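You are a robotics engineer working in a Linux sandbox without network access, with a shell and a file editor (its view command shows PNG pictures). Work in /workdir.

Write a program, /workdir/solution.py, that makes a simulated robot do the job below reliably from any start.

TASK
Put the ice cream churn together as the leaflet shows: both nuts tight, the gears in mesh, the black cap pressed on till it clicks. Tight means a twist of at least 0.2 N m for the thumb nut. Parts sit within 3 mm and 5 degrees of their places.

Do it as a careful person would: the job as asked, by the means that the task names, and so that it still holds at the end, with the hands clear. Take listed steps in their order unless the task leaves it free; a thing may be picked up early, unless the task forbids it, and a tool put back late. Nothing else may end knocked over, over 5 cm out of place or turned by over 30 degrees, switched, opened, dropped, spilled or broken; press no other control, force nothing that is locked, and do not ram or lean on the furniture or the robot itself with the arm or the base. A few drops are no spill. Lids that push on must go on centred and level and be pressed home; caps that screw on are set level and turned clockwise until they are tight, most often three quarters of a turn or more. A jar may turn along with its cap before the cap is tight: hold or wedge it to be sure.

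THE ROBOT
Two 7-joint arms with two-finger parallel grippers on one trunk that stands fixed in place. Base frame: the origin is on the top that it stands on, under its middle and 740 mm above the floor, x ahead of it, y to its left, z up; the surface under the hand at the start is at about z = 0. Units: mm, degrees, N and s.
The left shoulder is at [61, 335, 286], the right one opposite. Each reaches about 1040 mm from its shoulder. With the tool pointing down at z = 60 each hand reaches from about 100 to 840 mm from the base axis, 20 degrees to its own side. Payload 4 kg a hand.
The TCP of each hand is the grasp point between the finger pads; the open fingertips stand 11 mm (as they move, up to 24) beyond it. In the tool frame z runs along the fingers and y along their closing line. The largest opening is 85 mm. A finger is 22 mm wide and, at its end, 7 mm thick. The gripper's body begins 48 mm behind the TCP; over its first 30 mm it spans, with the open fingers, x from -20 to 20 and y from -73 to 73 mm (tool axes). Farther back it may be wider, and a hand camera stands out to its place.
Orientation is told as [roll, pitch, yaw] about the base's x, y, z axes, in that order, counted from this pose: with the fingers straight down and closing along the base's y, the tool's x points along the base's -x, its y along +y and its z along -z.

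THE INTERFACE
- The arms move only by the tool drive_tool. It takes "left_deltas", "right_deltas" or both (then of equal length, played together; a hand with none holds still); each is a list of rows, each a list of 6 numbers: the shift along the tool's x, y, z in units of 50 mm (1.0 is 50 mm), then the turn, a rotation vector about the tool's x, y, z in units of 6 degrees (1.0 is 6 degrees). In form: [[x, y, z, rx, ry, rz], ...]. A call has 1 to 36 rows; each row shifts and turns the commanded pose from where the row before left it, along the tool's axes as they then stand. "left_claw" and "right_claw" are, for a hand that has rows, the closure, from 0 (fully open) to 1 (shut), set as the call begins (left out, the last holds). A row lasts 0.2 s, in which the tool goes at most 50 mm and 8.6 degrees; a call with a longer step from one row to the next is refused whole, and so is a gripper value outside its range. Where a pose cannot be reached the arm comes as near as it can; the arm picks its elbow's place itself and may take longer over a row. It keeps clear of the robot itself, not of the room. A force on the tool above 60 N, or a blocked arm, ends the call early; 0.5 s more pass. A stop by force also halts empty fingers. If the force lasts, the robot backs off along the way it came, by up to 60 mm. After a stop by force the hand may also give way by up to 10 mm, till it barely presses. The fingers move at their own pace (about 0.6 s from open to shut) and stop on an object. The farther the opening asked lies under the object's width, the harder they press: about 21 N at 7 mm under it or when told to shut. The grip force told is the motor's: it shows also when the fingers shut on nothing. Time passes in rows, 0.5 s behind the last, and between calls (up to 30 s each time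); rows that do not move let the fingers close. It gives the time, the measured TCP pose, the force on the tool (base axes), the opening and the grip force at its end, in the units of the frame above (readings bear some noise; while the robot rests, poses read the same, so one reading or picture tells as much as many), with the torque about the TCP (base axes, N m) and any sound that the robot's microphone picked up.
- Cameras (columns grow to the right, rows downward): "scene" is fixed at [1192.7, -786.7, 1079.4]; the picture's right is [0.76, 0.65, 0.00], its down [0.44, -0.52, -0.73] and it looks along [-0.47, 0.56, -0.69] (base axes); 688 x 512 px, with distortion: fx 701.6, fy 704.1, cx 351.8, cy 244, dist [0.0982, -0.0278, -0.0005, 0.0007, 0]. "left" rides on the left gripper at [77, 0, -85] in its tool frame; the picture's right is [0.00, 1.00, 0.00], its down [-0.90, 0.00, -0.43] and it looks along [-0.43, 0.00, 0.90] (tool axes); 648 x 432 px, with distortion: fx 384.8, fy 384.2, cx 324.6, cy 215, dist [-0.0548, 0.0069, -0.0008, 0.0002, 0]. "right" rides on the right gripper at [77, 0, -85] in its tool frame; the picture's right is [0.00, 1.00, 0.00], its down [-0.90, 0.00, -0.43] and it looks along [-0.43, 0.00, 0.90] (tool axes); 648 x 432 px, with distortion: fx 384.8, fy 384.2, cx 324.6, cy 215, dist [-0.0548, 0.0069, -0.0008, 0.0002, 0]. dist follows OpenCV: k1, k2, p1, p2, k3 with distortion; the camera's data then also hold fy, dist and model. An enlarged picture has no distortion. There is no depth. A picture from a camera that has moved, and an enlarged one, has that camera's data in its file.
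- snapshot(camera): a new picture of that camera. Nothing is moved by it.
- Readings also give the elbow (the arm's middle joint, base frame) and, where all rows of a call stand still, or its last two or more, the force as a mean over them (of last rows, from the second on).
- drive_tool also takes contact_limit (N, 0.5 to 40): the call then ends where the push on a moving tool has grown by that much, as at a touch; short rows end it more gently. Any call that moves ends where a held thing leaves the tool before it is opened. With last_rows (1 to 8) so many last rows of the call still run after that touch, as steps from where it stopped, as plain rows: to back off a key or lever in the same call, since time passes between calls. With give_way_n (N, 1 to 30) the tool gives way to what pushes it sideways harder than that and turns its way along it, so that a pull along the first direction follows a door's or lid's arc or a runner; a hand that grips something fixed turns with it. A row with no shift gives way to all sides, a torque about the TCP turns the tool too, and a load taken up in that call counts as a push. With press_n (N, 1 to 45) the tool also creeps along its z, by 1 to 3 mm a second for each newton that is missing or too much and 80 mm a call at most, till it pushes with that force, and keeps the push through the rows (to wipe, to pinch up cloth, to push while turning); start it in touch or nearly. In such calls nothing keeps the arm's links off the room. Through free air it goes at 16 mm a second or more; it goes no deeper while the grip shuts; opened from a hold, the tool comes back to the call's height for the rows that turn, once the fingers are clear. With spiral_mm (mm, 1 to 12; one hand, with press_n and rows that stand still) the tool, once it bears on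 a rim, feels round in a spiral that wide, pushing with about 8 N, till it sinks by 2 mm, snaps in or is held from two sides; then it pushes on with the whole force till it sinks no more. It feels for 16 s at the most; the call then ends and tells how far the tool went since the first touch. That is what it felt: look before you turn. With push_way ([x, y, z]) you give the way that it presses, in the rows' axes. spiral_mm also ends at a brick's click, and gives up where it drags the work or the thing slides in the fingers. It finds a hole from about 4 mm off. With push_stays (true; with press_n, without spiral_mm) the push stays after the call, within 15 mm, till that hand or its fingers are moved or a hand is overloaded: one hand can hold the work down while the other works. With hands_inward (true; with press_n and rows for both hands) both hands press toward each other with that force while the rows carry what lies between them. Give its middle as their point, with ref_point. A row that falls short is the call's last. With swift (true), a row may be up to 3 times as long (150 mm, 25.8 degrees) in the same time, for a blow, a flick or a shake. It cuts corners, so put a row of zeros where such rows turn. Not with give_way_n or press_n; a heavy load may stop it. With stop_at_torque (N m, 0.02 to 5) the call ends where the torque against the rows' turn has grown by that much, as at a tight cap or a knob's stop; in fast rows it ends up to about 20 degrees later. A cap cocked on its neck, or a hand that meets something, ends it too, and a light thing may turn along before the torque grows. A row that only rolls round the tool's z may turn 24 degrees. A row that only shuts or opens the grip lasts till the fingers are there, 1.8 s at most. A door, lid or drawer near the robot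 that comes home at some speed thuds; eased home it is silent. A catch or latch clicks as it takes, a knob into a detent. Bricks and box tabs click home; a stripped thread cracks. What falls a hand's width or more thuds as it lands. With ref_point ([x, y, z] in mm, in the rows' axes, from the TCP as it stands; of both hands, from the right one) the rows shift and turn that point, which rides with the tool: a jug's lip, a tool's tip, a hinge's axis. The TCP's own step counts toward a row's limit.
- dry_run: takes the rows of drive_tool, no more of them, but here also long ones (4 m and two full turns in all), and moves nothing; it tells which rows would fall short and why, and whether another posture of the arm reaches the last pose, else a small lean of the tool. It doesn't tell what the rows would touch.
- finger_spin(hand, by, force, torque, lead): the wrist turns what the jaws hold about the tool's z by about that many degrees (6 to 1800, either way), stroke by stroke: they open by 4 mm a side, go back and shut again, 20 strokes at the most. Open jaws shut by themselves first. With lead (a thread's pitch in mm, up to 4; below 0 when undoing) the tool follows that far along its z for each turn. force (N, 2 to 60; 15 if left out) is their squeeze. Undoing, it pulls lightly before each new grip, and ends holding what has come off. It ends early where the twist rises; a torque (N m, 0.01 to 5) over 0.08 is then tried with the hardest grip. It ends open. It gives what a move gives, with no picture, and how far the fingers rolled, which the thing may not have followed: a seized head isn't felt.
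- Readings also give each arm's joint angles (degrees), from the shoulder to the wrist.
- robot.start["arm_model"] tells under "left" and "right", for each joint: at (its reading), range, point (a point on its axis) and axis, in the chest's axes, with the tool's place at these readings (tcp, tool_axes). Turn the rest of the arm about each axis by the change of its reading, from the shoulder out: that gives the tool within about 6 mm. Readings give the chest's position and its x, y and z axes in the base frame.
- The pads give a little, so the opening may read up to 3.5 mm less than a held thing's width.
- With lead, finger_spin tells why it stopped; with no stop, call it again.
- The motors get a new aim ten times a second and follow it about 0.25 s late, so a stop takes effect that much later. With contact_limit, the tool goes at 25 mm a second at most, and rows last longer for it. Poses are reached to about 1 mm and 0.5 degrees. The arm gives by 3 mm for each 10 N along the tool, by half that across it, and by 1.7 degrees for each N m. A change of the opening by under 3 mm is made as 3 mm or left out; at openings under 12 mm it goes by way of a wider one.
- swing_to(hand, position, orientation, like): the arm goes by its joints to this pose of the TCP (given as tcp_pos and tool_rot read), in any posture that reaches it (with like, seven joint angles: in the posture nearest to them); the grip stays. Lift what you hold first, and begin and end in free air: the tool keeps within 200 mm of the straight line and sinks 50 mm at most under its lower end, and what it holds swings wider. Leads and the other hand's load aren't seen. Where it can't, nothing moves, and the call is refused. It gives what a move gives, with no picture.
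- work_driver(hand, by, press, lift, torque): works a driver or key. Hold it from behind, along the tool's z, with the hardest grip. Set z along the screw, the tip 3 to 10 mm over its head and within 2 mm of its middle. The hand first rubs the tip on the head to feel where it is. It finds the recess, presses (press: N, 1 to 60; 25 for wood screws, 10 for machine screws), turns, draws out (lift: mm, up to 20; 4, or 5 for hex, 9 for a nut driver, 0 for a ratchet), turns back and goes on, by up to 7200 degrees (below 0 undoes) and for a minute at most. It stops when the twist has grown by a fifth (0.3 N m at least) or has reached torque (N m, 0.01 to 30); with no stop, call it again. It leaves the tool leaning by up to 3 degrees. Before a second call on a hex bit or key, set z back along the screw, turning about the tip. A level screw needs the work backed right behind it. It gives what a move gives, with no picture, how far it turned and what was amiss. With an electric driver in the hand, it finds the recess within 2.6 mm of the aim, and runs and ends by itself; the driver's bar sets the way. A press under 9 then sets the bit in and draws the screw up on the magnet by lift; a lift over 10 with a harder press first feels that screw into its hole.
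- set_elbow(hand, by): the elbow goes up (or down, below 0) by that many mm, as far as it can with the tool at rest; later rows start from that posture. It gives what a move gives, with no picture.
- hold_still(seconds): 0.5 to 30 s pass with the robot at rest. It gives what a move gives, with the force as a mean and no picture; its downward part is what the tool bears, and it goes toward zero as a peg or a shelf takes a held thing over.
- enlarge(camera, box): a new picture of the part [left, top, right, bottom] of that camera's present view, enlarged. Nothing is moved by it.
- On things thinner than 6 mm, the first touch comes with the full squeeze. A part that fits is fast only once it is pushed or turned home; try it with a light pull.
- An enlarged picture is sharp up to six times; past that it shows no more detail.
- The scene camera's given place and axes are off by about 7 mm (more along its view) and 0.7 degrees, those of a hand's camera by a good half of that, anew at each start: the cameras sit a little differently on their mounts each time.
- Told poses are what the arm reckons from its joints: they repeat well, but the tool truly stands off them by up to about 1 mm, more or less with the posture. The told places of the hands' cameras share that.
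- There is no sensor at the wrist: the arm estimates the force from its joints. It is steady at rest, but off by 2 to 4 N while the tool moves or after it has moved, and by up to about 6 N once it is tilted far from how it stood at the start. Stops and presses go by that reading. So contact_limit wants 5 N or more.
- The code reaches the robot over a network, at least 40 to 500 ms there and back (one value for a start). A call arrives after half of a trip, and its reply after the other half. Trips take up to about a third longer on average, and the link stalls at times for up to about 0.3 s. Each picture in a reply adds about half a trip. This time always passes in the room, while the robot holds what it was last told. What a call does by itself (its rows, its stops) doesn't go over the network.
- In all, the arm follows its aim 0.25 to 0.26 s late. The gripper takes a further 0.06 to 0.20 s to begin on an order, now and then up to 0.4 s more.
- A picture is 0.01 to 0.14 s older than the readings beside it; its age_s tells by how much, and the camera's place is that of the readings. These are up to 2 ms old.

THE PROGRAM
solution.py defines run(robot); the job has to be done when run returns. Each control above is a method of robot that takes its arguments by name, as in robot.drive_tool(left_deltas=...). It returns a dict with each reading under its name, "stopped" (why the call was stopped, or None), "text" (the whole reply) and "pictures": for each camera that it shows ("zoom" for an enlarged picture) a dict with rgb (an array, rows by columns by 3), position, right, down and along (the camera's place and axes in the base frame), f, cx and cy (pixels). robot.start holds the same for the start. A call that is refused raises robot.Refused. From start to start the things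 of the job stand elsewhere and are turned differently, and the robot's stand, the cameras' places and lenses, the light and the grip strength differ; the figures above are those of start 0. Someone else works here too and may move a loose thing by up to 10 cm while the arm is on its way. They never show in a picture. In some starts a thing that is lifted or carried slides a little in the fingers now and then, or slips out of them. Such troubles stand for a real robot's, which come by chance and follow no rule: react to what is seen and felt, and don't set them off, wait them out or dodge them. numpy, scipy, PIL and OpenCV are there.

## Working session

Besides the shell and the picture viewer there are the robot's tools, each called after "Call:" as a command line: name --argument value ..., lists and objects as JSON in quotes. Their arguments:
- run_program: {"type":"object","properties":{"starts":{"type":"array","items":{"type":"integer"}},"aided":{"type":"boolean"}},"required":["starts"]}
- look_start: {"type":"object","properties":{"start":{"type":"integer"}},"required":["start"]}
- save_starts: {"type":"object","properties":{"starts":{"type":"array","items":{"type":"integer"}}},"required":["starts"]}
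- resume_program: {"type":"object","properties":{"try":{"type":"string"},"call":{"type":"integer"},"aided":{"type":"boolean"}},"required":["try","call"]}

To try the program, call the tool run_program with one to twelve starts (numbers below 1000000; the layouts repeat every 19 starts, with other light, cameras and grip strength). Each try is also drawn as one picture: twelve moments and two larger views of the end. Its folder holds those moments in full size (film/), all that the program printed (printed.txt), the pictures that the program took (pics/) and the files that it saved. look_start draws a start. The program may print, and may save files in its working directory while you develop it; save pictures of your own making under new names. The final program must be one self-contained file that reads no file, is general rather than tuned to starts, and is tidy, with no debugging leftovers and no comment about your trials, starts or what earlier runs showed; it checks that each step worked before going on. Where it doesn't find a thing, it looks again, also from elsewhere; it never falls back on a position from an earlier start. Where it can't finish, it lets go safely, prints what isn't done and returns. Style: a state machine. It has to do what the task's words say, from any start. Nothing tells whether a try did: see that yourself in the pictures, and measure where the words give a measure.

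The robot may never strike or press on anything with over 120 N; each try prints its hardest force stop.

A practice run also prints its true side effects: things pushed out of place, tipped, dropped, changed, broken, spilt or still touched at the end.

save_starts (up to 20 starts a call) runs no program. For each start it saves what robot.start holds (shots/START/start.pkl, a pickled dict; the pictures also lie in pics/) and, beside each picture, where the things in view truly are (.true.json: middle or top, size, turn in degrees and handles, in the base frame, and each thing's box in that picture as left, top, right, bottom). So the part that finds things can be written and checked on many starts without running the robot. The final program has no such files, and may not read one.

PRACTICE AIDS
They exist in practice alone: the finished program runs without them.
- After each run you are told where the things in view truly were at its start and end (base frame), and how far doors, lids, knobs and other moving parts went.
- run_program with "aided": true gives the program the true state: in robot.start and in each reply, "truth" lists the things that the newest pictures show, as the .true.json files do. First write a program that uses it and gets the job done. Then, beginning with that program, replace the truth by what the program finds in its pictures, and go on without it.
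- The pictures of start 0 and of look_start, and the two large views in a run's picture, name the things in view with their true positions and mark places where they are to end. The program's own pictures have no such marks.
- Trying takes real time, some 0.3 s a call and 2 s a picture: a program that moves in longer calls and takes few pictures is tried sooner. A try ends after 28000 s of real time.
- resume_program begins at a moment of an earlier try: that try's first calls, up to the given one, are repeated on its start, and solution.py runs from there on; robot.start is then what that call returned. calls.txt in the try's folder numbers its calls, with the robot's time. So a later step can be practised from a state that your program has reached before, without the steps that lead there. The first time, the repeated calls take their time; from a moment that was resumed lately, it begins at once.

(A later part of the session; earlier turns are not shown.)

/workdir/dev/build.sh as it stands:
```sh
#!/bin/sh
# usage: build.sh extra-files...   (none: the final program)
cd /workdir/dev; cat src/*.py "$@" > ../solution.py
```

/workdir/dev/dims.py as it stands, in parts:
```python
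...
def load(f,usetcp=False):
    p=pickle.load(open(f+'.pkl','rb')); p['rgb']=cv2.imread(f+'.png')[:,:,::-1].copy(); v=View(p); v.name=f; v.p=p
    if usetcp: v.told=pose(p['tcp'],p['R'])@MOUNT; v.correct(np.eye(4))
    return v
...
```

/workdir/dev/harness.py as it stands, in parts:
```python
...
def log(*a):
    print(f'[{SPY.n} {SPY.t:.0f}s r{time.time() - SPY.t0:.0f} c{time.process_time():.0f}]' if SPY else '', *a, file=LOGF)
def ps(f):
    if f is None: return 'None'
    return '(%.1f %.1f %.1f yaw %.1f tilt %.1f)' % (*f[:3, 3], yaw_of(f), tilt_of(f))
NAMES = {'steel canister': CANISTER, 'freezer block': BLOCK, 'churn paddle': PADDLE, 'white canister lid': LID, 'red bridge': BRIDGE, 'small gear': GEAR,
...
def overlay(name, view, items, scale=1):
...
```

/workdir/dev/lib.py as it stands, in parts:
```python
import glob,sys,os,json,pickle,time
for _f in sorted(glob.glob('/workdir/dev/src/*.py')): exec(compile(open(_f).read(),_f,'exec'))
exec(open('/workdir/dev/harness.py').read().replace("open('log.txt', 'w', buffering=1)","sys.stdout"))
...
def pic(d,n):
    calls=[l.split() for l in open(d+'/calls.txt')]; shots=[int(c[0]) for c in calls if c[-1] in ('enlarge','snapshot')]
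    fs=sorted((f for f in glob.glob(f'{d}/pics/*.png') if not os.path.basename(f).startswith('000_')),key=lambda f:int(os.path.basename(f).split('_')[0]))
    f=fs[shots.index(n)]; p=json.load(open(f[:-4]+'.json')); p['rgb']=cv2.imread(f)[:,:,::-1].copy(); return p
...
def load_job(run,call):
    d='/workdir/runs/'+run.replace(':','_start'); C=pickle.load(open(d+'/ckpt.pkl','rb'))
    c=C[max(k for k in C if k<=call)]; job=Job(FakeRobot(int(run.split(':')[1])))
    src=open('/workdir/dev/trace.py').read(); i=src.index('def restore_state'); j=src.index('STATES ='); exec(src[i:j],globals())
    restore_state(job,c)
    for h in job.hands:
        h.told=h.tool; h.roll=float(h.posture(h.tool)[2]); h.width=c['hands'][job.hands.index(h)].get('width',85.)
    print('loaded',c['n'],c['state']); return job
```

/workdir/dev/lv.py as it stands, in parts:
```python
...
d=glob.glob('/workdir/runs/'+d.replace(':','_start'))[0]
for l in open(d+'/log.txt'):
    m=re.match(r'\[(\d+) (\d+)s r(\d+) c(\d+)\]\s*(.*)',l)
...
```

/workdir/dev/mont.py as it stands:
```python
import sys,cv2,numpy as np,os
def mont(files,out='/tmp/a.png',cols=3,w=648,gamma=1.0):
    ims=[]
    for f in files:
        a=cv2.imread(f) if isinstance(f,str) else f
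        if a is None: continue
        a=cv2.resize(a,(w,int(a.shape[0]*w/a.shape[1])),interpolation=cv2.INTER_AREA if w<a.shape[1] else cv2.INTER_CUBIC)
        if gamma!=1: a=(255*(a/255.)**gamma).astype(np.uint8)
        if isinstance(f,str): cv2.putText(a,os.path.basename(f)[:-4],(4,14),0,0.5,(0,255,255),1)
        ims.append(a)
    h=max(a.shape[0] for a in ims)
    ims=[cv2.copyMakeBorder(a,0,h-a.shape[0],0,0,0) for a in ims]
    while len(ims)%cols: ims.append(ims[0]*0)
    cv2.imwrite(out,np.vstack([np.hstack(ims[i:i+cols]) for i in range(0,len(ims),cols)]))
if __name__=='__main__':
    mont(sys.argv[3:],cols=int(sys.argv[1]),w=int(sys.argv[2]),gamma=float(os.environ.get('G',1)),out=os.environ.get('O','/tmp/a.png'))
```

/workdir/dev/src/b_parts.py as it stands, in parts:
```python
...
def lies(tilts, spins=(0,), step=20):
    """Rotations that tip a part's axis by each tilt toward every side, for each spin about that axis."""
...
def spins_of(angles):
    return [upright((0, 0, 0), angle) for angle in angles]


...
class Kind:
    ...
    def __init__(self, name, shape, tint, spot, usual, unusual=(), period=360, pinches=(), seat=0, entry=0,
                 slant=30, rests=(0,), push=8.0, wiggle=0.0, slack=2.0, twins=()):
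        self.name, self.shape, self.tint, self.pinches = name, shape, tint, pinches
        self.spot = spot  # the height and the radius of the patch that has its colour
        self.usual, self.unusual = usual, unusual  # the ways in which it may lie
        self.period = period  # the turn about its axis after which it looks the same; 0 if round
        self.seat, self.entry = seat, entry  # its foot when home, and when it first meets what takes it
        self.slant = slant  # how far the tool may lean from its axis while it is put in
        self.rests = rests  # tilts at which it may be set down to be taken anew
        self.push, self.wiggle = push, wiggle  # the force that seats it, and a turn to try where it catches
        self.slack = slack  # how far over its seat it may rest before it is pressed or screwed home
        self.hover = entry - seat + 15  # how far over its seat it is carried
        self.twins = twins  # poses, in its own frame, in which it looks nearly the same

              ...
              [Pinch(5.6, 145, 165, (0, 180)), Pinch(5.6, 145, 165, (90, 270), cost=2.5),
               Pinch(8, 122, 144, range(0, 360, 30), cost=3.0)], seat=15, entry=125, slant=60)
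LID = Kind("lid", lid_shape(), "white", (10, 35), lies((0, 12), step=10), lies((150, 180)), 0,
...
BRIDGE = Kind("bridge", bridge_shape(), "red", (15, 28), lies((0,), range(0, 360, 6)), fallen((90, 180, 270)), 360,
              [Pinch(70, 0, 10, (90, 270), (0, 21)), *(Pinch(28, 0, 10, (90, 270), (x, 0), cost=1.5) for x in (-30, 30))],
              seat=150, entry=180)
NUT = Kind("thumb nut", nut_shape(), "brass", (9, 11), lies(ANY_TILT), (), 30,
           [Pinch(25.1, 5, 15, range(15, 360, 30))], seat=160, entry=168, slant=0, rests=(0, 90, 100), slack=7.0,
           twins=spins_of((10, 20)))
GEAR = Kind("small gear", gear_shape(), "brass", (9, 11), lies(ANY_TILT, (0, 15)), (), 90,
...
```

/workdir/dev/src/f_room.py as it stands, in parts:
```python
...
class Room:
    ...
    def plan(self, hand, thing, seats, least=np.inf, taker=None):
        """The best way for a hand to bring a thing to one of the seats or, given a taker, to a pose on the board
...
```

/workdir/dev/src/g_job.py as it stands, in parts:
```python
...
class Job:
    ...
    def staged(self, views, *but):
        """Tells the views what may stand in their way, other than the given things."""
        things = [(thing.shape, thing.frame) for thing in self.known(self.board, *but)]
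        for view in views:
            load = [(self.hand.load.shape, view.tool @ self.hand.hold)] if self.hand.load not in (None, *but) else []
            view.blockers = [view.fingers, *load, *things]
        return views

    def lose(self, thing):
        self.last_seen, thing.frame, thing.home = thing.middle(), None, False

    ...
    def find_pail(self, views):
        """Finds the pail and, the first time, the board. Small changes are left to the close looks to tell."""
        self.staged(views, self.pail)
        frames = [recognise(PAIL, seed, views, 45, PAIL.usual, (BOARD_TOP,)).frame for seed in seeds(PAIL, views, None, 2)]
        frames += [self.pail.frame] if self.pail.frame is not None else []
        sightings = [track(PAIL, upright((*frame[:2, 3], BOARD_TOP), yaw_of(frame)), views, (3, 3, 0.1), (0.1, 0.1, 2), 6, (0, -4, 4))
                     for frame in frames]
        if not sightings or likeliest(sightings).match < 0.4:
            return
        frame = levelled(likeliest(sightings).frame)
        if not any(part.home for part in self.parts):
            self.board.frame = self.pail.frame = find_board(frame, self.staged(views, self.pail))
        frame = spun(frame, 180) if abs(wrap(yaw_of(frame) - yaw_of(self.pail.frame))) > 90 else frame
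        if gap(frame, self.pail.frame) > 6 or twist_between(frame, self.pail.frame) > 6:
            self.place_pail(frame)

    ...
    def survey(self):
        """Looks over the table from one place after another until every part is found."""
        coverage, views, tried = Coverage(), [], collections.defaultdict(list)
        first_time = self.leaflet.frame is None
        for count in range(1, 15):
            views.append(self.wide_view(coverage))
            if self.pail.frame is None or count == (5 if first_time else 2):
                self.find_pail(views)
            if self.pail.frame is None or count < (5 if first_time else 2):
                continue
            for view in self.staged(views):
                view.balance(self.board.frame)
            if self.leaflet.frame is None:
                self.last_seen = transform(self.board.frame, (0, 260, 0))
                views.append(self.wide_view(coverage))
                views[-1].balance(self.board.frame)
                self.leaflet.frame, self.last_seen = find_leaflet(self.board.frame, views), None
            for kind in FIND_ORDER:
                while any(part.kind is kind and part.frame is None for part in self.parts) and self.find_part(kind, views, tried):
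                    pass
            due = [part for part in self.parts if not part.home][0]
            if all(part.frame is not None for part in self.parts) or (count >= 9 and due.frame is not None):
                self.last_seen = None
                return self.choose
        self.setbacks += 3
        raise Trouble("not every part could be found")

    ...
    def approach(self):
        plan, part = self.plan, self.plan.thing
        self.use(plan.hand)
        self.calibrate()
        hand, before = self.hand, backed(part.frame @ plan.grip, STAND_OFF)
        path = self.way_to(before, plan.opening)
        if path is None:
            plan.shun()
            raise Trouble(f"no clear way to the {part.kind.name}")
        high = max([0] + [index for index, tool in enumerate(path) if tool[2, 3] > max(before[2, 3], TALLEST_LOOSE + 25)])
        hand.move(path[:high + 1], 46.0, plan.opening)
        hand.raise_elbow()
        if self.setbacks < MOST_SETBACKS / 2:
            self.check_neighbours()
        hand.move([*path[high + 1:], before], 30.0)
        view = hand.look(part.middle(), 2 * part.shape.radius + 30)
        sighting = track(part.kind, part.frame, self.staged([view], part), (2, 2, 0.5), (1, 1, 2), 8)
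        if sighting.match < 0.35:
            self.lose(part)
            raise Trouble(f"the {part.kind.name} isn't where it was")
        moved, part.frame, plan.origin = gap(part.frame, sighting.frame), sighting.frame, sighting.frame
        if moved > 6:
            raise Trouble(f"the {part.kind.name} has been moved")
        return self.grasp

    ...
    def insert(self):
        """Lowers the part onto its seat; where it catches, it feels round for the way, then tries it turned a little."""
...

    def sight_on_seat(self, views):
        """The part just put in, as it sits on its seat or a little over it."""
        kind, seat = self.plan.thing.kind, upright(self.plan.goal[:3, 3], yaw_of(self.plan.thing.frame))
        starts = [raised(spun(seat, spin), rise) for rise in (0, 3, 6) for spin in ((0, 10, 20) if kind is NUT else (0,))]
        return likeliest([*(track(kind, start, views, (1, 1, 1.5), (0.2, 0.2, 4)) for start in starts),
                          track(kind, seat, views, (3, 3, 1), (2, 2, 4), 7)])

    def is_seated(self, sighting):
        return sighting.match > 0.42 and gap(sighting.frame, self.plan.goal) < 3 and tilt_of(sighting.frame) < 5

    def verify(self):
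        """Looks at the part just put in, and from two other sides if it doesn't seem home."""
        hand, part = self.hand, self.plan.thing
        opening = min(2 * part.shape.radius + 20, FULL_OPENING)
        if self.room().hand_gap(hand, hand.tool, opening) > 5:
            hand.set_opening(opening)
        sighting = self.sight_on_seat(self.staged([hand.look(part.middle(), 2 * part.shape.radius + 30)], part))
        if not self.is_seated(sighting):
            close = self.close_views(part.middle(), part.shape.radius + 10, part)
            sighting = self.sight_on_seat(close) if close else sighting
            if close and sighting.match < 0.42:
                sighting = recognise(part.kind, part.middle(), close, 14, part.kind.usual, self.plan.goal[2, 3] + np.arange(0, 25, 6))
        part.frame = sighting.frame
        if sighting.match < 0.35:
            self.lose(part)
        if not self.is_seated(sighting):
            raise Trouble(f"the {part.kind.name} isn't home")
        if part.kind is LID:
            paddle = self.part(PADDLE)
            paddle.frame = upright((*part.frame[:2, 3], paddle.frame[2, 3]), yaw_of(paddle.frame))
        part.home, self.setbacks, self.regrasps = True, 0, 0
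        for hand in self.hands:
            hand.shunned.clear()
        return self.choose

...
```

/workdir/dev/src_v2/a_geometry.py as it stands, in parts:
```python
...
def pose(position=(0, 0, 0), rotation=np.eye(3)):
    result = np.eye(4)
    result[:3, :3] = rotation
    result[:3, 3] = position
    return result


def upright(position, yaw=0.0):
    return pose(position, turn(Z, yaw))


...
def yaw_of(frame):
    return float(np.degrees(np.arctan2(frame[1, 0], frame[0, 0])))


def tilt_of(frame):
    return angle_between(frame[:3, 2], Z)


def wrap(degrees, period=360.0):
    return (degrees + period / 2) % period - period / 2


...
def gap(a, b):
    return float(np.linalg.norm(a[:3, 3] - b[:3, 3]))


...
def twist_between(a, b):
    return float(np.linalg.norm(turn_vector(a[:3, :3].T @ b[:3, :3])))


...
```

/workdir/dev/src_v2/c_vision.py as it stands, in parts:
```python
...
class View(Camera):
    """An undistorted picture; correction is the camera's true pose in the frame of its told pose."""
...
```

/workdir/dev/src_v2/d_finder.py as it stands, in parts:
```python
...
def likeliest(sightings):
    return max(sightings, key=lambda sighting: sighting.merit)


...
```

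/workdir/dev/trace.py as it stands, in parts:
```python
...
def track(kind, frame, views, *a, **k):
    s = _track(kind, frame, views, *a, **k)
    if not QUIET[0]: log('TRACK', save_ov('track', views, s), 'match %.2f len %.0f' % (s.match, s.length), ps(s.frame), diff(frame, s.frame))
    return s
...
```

```bash
cd /workdir/dev; python3 - <<'E'
def sub(path, old, new, n=1):
    s=open(path).read(); assert s.count(old)==n, (path, old[:60], s.count(old)); open(path,'w').write(s.replace(old,new))
sub('src/g_job.py',"        if not any(part.home for part in self.parts):\n            self.board","        if self.leaflet.frame is None:\n            self.board")
E
cat > v1.py <<'E'
# replays every verify of a run offline
import sys; sys.path.insert(0,'/workdir/dev')
from lib import *
import io, contextlib
for run in sys.argv[1:]:
    d='/workdir/runs/'+run.replace(':','_start'); C=pickle.load(open(d+'/ckpt.pkl','rb'))
    calls={int(l.split()[0]):l.split()[-1] for l in open(d+'/calls.txt')}
    L=open(d+'/log.txt').read()
    import re
    for m in re.finditer(r'\[(\d+) .*\] STATE verify',L):
        n=int(m[1])
        with contextlib.redirect_stdout(io.StringIO()): job=load_job(run,n)
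        k=next((k for k in range(n+1,n+4) if calls.get(k)=='enlarge'),None)
        if k is None: continue
        part=job.plan.thing; h=job.hand
        op=min(2*part.shape.radius+20,85) if k>n+1 else h.width
        t=time.time(); s=job.sight_on_seat(job.staged([View(pic(d,k),h.correction,op)],part))
        print(run,n,part.kind.name,'match %.2f'%s.match,'d',s.frame[:3,3]-job.plan.goal[:3,3],'tilt %.1f'%tilt_of(s.frame),'yaw %.1f'%wrap(yaw_of(s.frame)-yaw_of(job.plan.goal)),job.is_seated(s),'%.1fs'%(time.time()-t))
E
export OMP_NUM_THREADS=1; (python3 v1.py 009:11 009:8 009:9 009:14 009:1 > /tmp/o1 2>&1 &  python3 v1.py 009:17 009:0 009:13 009:2 > /tmp/o2 2>&1; wait); cat /tmp/o1 /tmp/o2
```

```text
009:11 71 canister match 0.83 d [-0.31  0.64  0.29] tilt 0.1 yaw 0.0 True 0.6s
009:11 93 paddle match 0.45 d [-9.29  4.41  0.32] tilt 3.3 yaw -0.3 False 0.5s
009:8 79 canister match 0.82 d [ 0.23 -0.39 -0.09] tilt 0.2 yaw -0.1 True 0.5s
009:8 101 paddle match 0.45 d [ 0.23 -0.32 -0.73] tilt 0.1 yaw -0.2 True 0.5s
009:8 127 lid match 0.86 d [0.65 0.73 0.51] tilt 0.1 yaw -0.2 True 0.5s
009:8 152 bridge match 0.79 d [-0.51 -0.06 -0.1 ] tilt 1.7 yaw 0.3 True 0.6s
009:8 175 thumb nut match 0.87 d [0.29 0.33 4.29] tilt 0.0 yaw -149.3 False 0.5s
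009:9 82 canister match 0.74 d [-0.81  0.48  0.46] tilt 0.1 yaw -0.6 True 0.6s
009:9 103 paddle match 0.37 d [-0.11 -0.9   0.36] tilt 0.4 yaw 0.5 False 0.5s
009:9 133 lid match 0.79 d [-0.03  0.28 -0.53] tilt 0.0 yaw -0.5 True 0.5s
009:9 171 bridge match 0.55 d [ 0.02  0.8  -0.05] tilt 1.9 yaw 9.0 True 0.7s
009:9 194 thumb nut match 0.44 d [1.51 3.48 0.77] tilt 2.1 yaw -179.5 False 0.5s
009:14 101 canister match 0.80 d [-0.05  0.67  0.15] tilt 0.1 yaw 0.3 True 0.6s
009:14 135 paddle match 0.45 d [ 0.    0.35 -0.22] tilt 0.2 yaw -0.0 True 0.5s
009:14 160 lid match 0.91 d [-0.09 -0.09 -0.13] tilt 0.1 yaw 0.2 True 0.4s
009:14 191 bridge match 0.75 d [-1.39  3.37 -0.22] tilt 0.4 yaw 3.2 False 0.6s
009:14 215 thumb nut match 0.22 d [ 1.4   2.12 -0.45] tilt 1.2 yaw -84.8 False 0.5s
009:1 70 canister match 0.83 d [-0.15 -0.86  0.26] tilt 0.2 yaw 0.3 True 0.6s
009:1 92 paddle match 0.47 d [ 0.46 -0.18  1.92] tilt 0.1 yaw 0.0 True 0.5s
009:1 130 lid match 0.86 d [0.23 0.9  2.91] tilt 0.1 yaw -0.4 False 0.5s
009:1 161 lid match 0.85 d [ 0.09 -0.26  4.17] tilt 0.1 yaw 0.3 False 0.5s
009:17 70 canister match 0.76 d [-1.52  0.74 -0.13] tilt 0.1 yaw 0.1 True 0.6s
009:17 92 paddle match 0.47 d [-0.6  -0.1  -0.37] tilt 0.3 yaw -0.1 True 0.5s
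009:17 118 lid match 0.79 d [ 0.45  0.16 -0.04] tilt 0.1 yaw -0.0 True 0.5s
009:17 143 bridge match 0.73 d [ 0.27 -0.06 -0.39] tilt 0.7 yaw -0.0 True 0.6s
009:17 170 thumb nut match 0.88 d [0.88 0.53 0.  ] tilt 0.2 yaw 173.6 True 0.5s
009:17 199 thumb nut match 0.88 d [-1.   -0.45  0.19] tilt 0.0 yaw 0.7 True 0.5s
009:17 220 small gear match 0.71 d [-0.01 -0.    0.48] tilt 0.1 yaw -0.1 True 0.5s
009:17 243 crank gear match 0.78 d [-0.01 -0.21 -0.16] tilt 0.2 yaw 0.4 True 0.6s
009:17 306 black cap match 0.84 d [-0.14 -0.22  1.76] tilt 0.1 yaw 0.5 True 0.4s
009:0 68 canister match 0.83 d [0.36 0.09 0.39] tilt 0.2 yaw -0.2 True 0.5s
009:0 90 paddle match 0.45 d [ 0.05  0.54 -0.06] tilt 0.1 yaw -0.0 True 0.5s
009:0 116 lid match 0.87 d [0.5  0.94 0.53] tilt 0.1 yaw 0.5 True 0.5s
009:0 141 bridge match 0.73 d [ 0.13  0.   -0.38] tilt 1.4 yaw -0.2 True 0.7s
009:0 171 thumb nut match 0.94 d [-0.28 -0.76  0.4 ] tilt 0.0 yaw -171.5 True 0.5s
009:0 200 thumb nut match 0.92 d [0.29 1.07 0.2 ] tilt 0.0 yaw 7.6 True 0.5s
009:0 221 small gear match 0.74 d [ 0.73 -0.71 -0.01] tilt 0.0 yaw -0.1 True 0.5s
009:0 244 crank gear match 0.74 d [-0.08 -0.3  -0.19] tilt 0.2 yaw 0.4 True 0.7s
009:0 270 black cap match 0.75 d [-0.28 -0.17  1.47] tilt 0.1 yaw 0.1 True 0.4s
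009:13 66 canister match 0.83 d [-0.56  0.53  0.01] tilt 0.2 yaw 0.3 True 0.7s
009:13 87 paddle match 0.39 d [ 0.5  -0.66 -0.1 ] tilt 0.2 yaw -0.0 False 0.6s
009:13 123 lid match 0.75 d [-0.37  0.29 -0.72] tilt 0.1 yaw 0.2 True 0.5s
009:13 148 bridge match 0.71 d [-0.11 -0.01 -0.28] tilt 0.1 yaw -0.1 True 0.7s
009:13 177 thumb nut match 0.92 d [ 0.59 -0.08  0.44] tilt 0.1 yaw -1.9 True 0.5s
009:13 220 thumb nut match 0.96 d [ 0.58 -0.26  4.45] tilt 0.1 yaw -173.7 False 0.5s
009:13 242 thumb nut match 0.89 d [ 0.3  -0.32  0.22] tilt 0.0 yaw 34.1 True 0.5s
009:13 263 small gear match 0.72 d [ 0.24 -0.11  0.23] tilt 0.1 yaw -0.1 True 0.5s
009:13 304 crank gear match 0.72 d [ 0.25 -0.27 -0.58] tilt 0.1 yaw -0.1 True 0.6s
009:13 330 black cap match 0.75 d [-0.04  0.04  1.07] tilt 0.1 yaw 1.1 True 0.3s
009:2 73 canister match 0.87 d [-0.71 -1.12 -0.26] tilt 0.1 yaw -0.3 True 0.5s
009:2 95 paddle match 0.51 d [ 0.41  0.16 -0.58] tilt 0.0 yaw -0.1 True 0.5s
009:2 121 lid match 0.88 d [ 0.62  0.71 -0.17] tilt 0.1 yaw 0.3 True 0.4s
009:2 146 bridge match 0.79 d [-0.04  0.2  -0.3 ] tilt 0.2 yaw -0.1 True 0.6s
009:2 172 thumb nut match 0.98 d [ 0.27 -1.1   2.59] tilt 0.0 yaw -157.7 True 0.6s
009:2 213 thumb nut match 0.89 d [ 0.3  -0.17  2.15] tilt 0.1 yaw -168.1 True 0.5s
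009:2 270 small gear match 0.80 d [-0.37  0.34  0.14] tilt 0.1 yaw -0.2 True 0.4s
009:2 293 crank gear match 0.73 d [-0.44 -0.65 -1.26] tilt 2.0 yaw 0.1 True 0.6s
009:2 319 black cap match 0.84 d [ 0.31  0.51 -0.96] tilt 5.2 yaw -0.3 False 0.3s
```

```bash
cd /workdir/dev; cat > /tmp/t3.py <<'E'
import sys; sys.path.insert(0,'/workdir/dev')
from lib import *
ims=[]
for run,n in (('009:11',93),('009:13',87)):
    d='/workdir/runs/'+run.replace(':','_start'); job=load_job(run,n); part=job.plan.thing; h=job.hand
    v=job.staged([View(pic(d,n+2),h.correction,85)],part)
    s=job.sight_on_seat(v)
    ims.append(np.hstack([cv2.resize(overlay(None,v[0],[]),(780,520)),cv2.resize(overlay(None,v[0],[(part.shape,s.frame)]),(780,520))]))
cv2.imwrite('/tmp/a.png',np.vstack(ims))
E
OMP_NUM_THREADS=1 python3 /tmp/t3.py
```

```text
loaded 93 verify
loaded 87 verify
```

View /tmp/a.png

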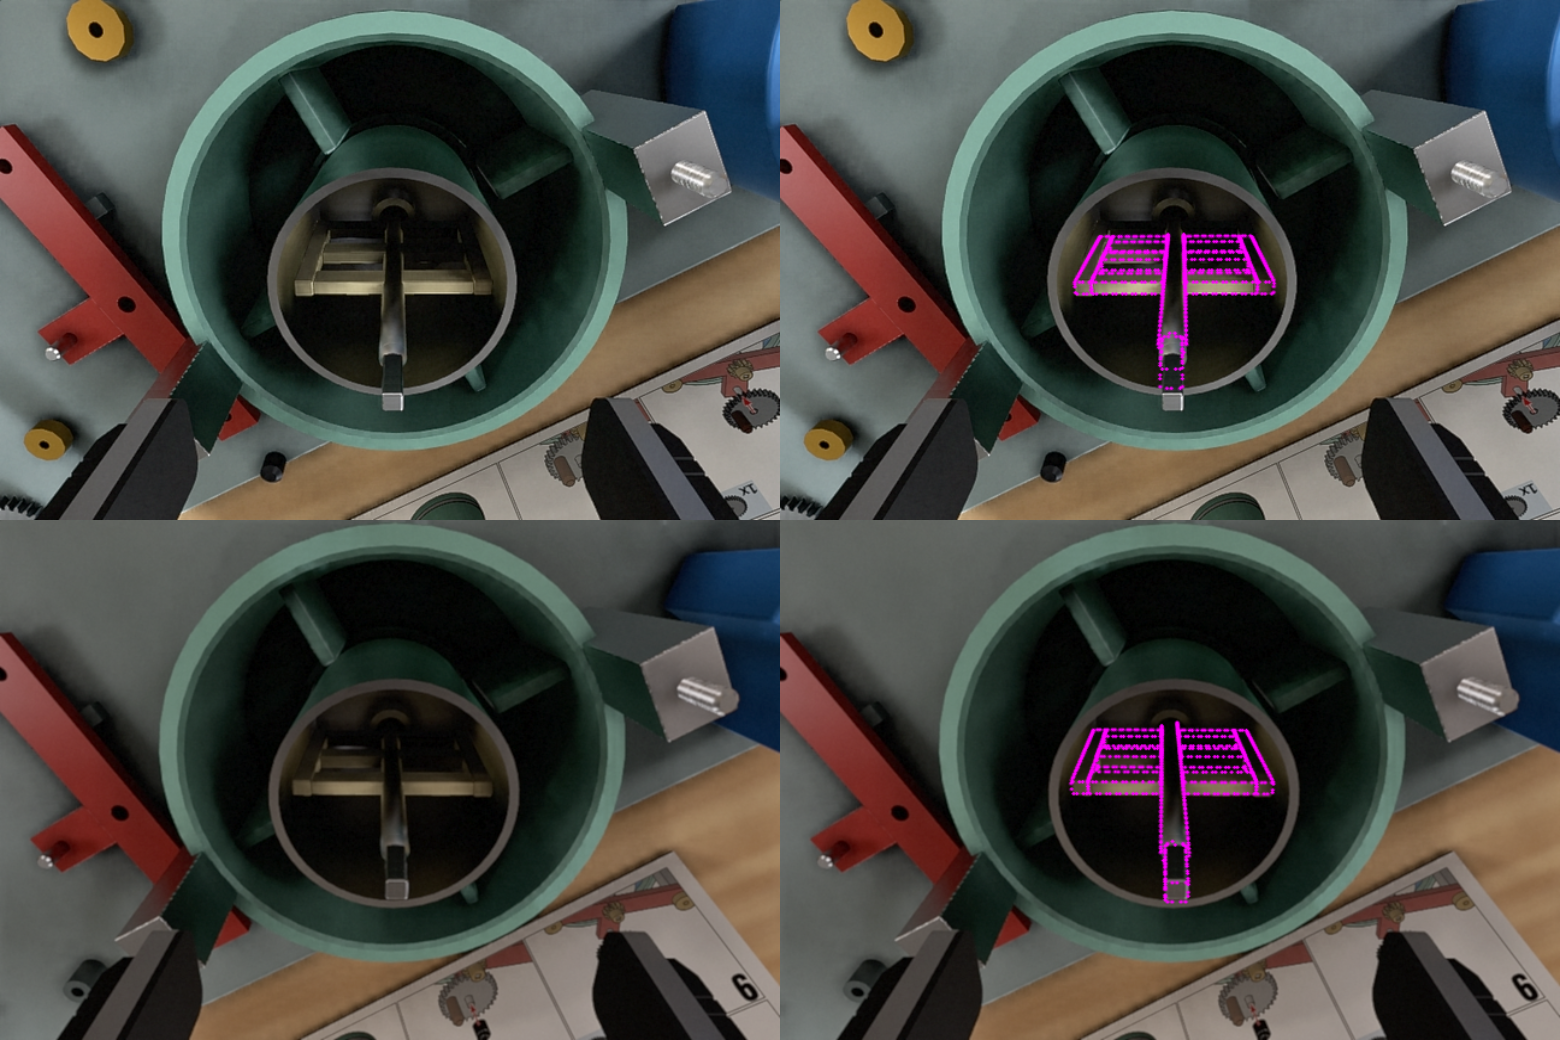

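```bash
cd /workdir/dev; python3 - <<'E'
def sub(path, old, new, n=1):
    s=open(path).read(); assert s.count(old)==n, (path, old[:60], s.count(old)); open(path,'w').write(s.replace(old,new))
def between(path, a, b, new):
    s=open(path).read(); i=s.index(a); j=s.index(b,i); open(path,'w').write(s[:i]+new+s[j:])
g='src/g_job.py'; b='src/b_parts.py'
between(g,"    def sight_on_seat(self","    def verify(self",'''    def sight_on_seat(self, views):
        """The part just put in, as it sits on its seat or a little over it."""
        kind, seat = self.plan.thing.kind, upright(self.plan.goal[:3, 3], yaw_of(self.plan.thing.frame))
        return likeliest(track(kind, seat @ pose(rise * Z, rotation), views, (1, 1, 1.5), (0.3, 0.3, 4))
                         for rise in (0, 3, 6) for rotation in kind.play)

    def is_seated(self, sighting):
        kind, frame, seat = sighting.kind, sighting.frame, self.plan.goal
        return (sighting.match > kind.plain and gap(frame, seat) < 3 and tilt_of(frame) < 5
                and (kind is not BRIDGE or twist_between(frame, seat) < 2.5))

''')
sub(g,"            if close and sighting.match < 0.42:\n","            if close and sighting.match < part.kind.plain:\n")
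sub(g,"        if sighting.match < 0.35:\n            self.lose(part)\n        if not self.is_seated","        if sighting.match < part.kind.plain:\n            self.lose(part)\n        if not self.is_seated")
sub(b,"wiggle=0.0, slack=2.0, twins=()):","wiggle=0.0, slack=2.0, play=lies((0,)), plain=0.42, twins=()):")
sub(b,"        self.twins = twins","""        self.play = play  # turns about its foot that it may have taken on its seat
        self.plain = plain  # the share of its edges that a picture must bear out there
        self.twins = twins""")
sub(b,"seat=15, entry=125, slant=60)","seat=15, entry=125, slant=60,\n              play=lies((0, 1.5, 3), step=2), plain=0.3)")
sub(b,"seat=150, entry=180)","seat=150, entry=180, play=lies((0,), (0, -4, 4)))")
sub(b,"           twins=spins_of((10, 20)))","           play=lies((0,), (0, 10, 20)), twins=spins_of((10, 20)))")
E
export OMP_NUM_THREADS=1; (python3 v1.py 009:11 009:8 009:9 009:14 009:1 > /tmp/o1 2>&1 &  python3 v1.py 009:17 009:0 009:13 009:2 > /tmp/o2 2>&1; wait); cat /tmp/o1 /tmp/o2 | grep "paddle\|False\|bridge\|Error"
```

```text
009:11 93 paddle match 0.48 d [-0.16  0.28 -0.44] tilt 2.8 yaw -0.4 True 3.2s
009:8 101 paddle match 0.44 d [ 0.19 -0.45 -0.69] tilt 0.2 yaw -0.1 True 3.1s
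009:8 152 bridge match 0.75 d [-0.54 -0.28 -0.51] tilt 0.2 yaw 0.0 True 0.7s
009:8 175 thumb nut match 0.87 d [0.29 0.32 4.3 ] tilt 0.1 yaw -149.3 False 0.3s
009:9 103 paddle match 0.37 d [ 0.36 -1.2   2.46] tilt 0.1 yaw 0.6 True 3.0s
009:9 171 bridge match 0.54 d [-0.01  0.72 -0.96] tilt 0.1 yaw 9.2 False 0.7s
009:9 194 thumb nut match 0.14 d [-0.05  0.54  3.17] tilt 0.0 yaw -179.6 False 0.3s
009:14 135 paddle match 0.45 d [-0.12  0.57 -0.27] tilt 0.1 yaw -0.1 True 3.1s
009:14 191 bridge match 0.75 d [-1.32  3.35 -0.23] tilt 0.1 yaw 3.2 False 0.8s
009:14 215 thumb nut match 0.19 d [0.75 0.53 5.21] tilt 0.0 yaw -56.7 False 0.3s
009:1 92 paddle match 0.47 d [-0.5   0.1  -0.39] tilt 0.2 yaw -0.1 True 2.9s
009:1 130 lid match 0.85 d [0.23 0.89 2.91] tilt 0.1 yaw -0.4 False 0.2s
009:1 161 lid match 0.86 d [ 0.09 -0.26  4.18] tilt 0.1 yaw 0.3 False 0.2s
009:17 92 paddle match 0.47 d [-0.46  0.02 -0.64] tilt 0.2 yaw 0.0 True 3.3s
009:17 143 bridge match 0.72 d [ 0.23  0.02 -0.47] tilt 0.2 yaw -0.1 True 0.8s
009:0 90 paddle match 0.45 d [0.01 0.38 0.16] tilt 0.2 yaw -0.0 True 3.2s
009:0 141 bridge match 0.71 d [ 0.11 -0.04 -0.79] tilt 0.1 yaw -0.3 True 0.8s
009:13 87 paddle match 0.40 d [ 0.64 -0.65 -0.11] tilt 0.2 yaw -0.0 True 3.2s
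009:13 148 bridge match 0.71 d [-0.08  0.04 -0.21] tilt 0.1 yaw -0.2 True 0.8s
009:13 220 thumb nut match 0.96 d [ 0.61 -0.26  4.43] tilt 0.1 yaw -173.7 False 0.4s
009:2 95 paddle match 0.51 d [ 0.4   0.13 -0.56] tilt 0.1 yaw -0.1 True 3.4s
009:2 146 bridge match 0.79 d [-0.04  0.24 -0.28] tilt 0.2 yaw -0.1 True 0.8s
```

```bash
cd /workdir/dev; echo '{"max_setbacks":4,"max_time":2200,"go_on":false}' > dev.json; ./build.sh harness.py trace.py; cd ..; python3 -c "import ast;ast.parse(open('solution.py').read())"
```

```text
(no output)
```

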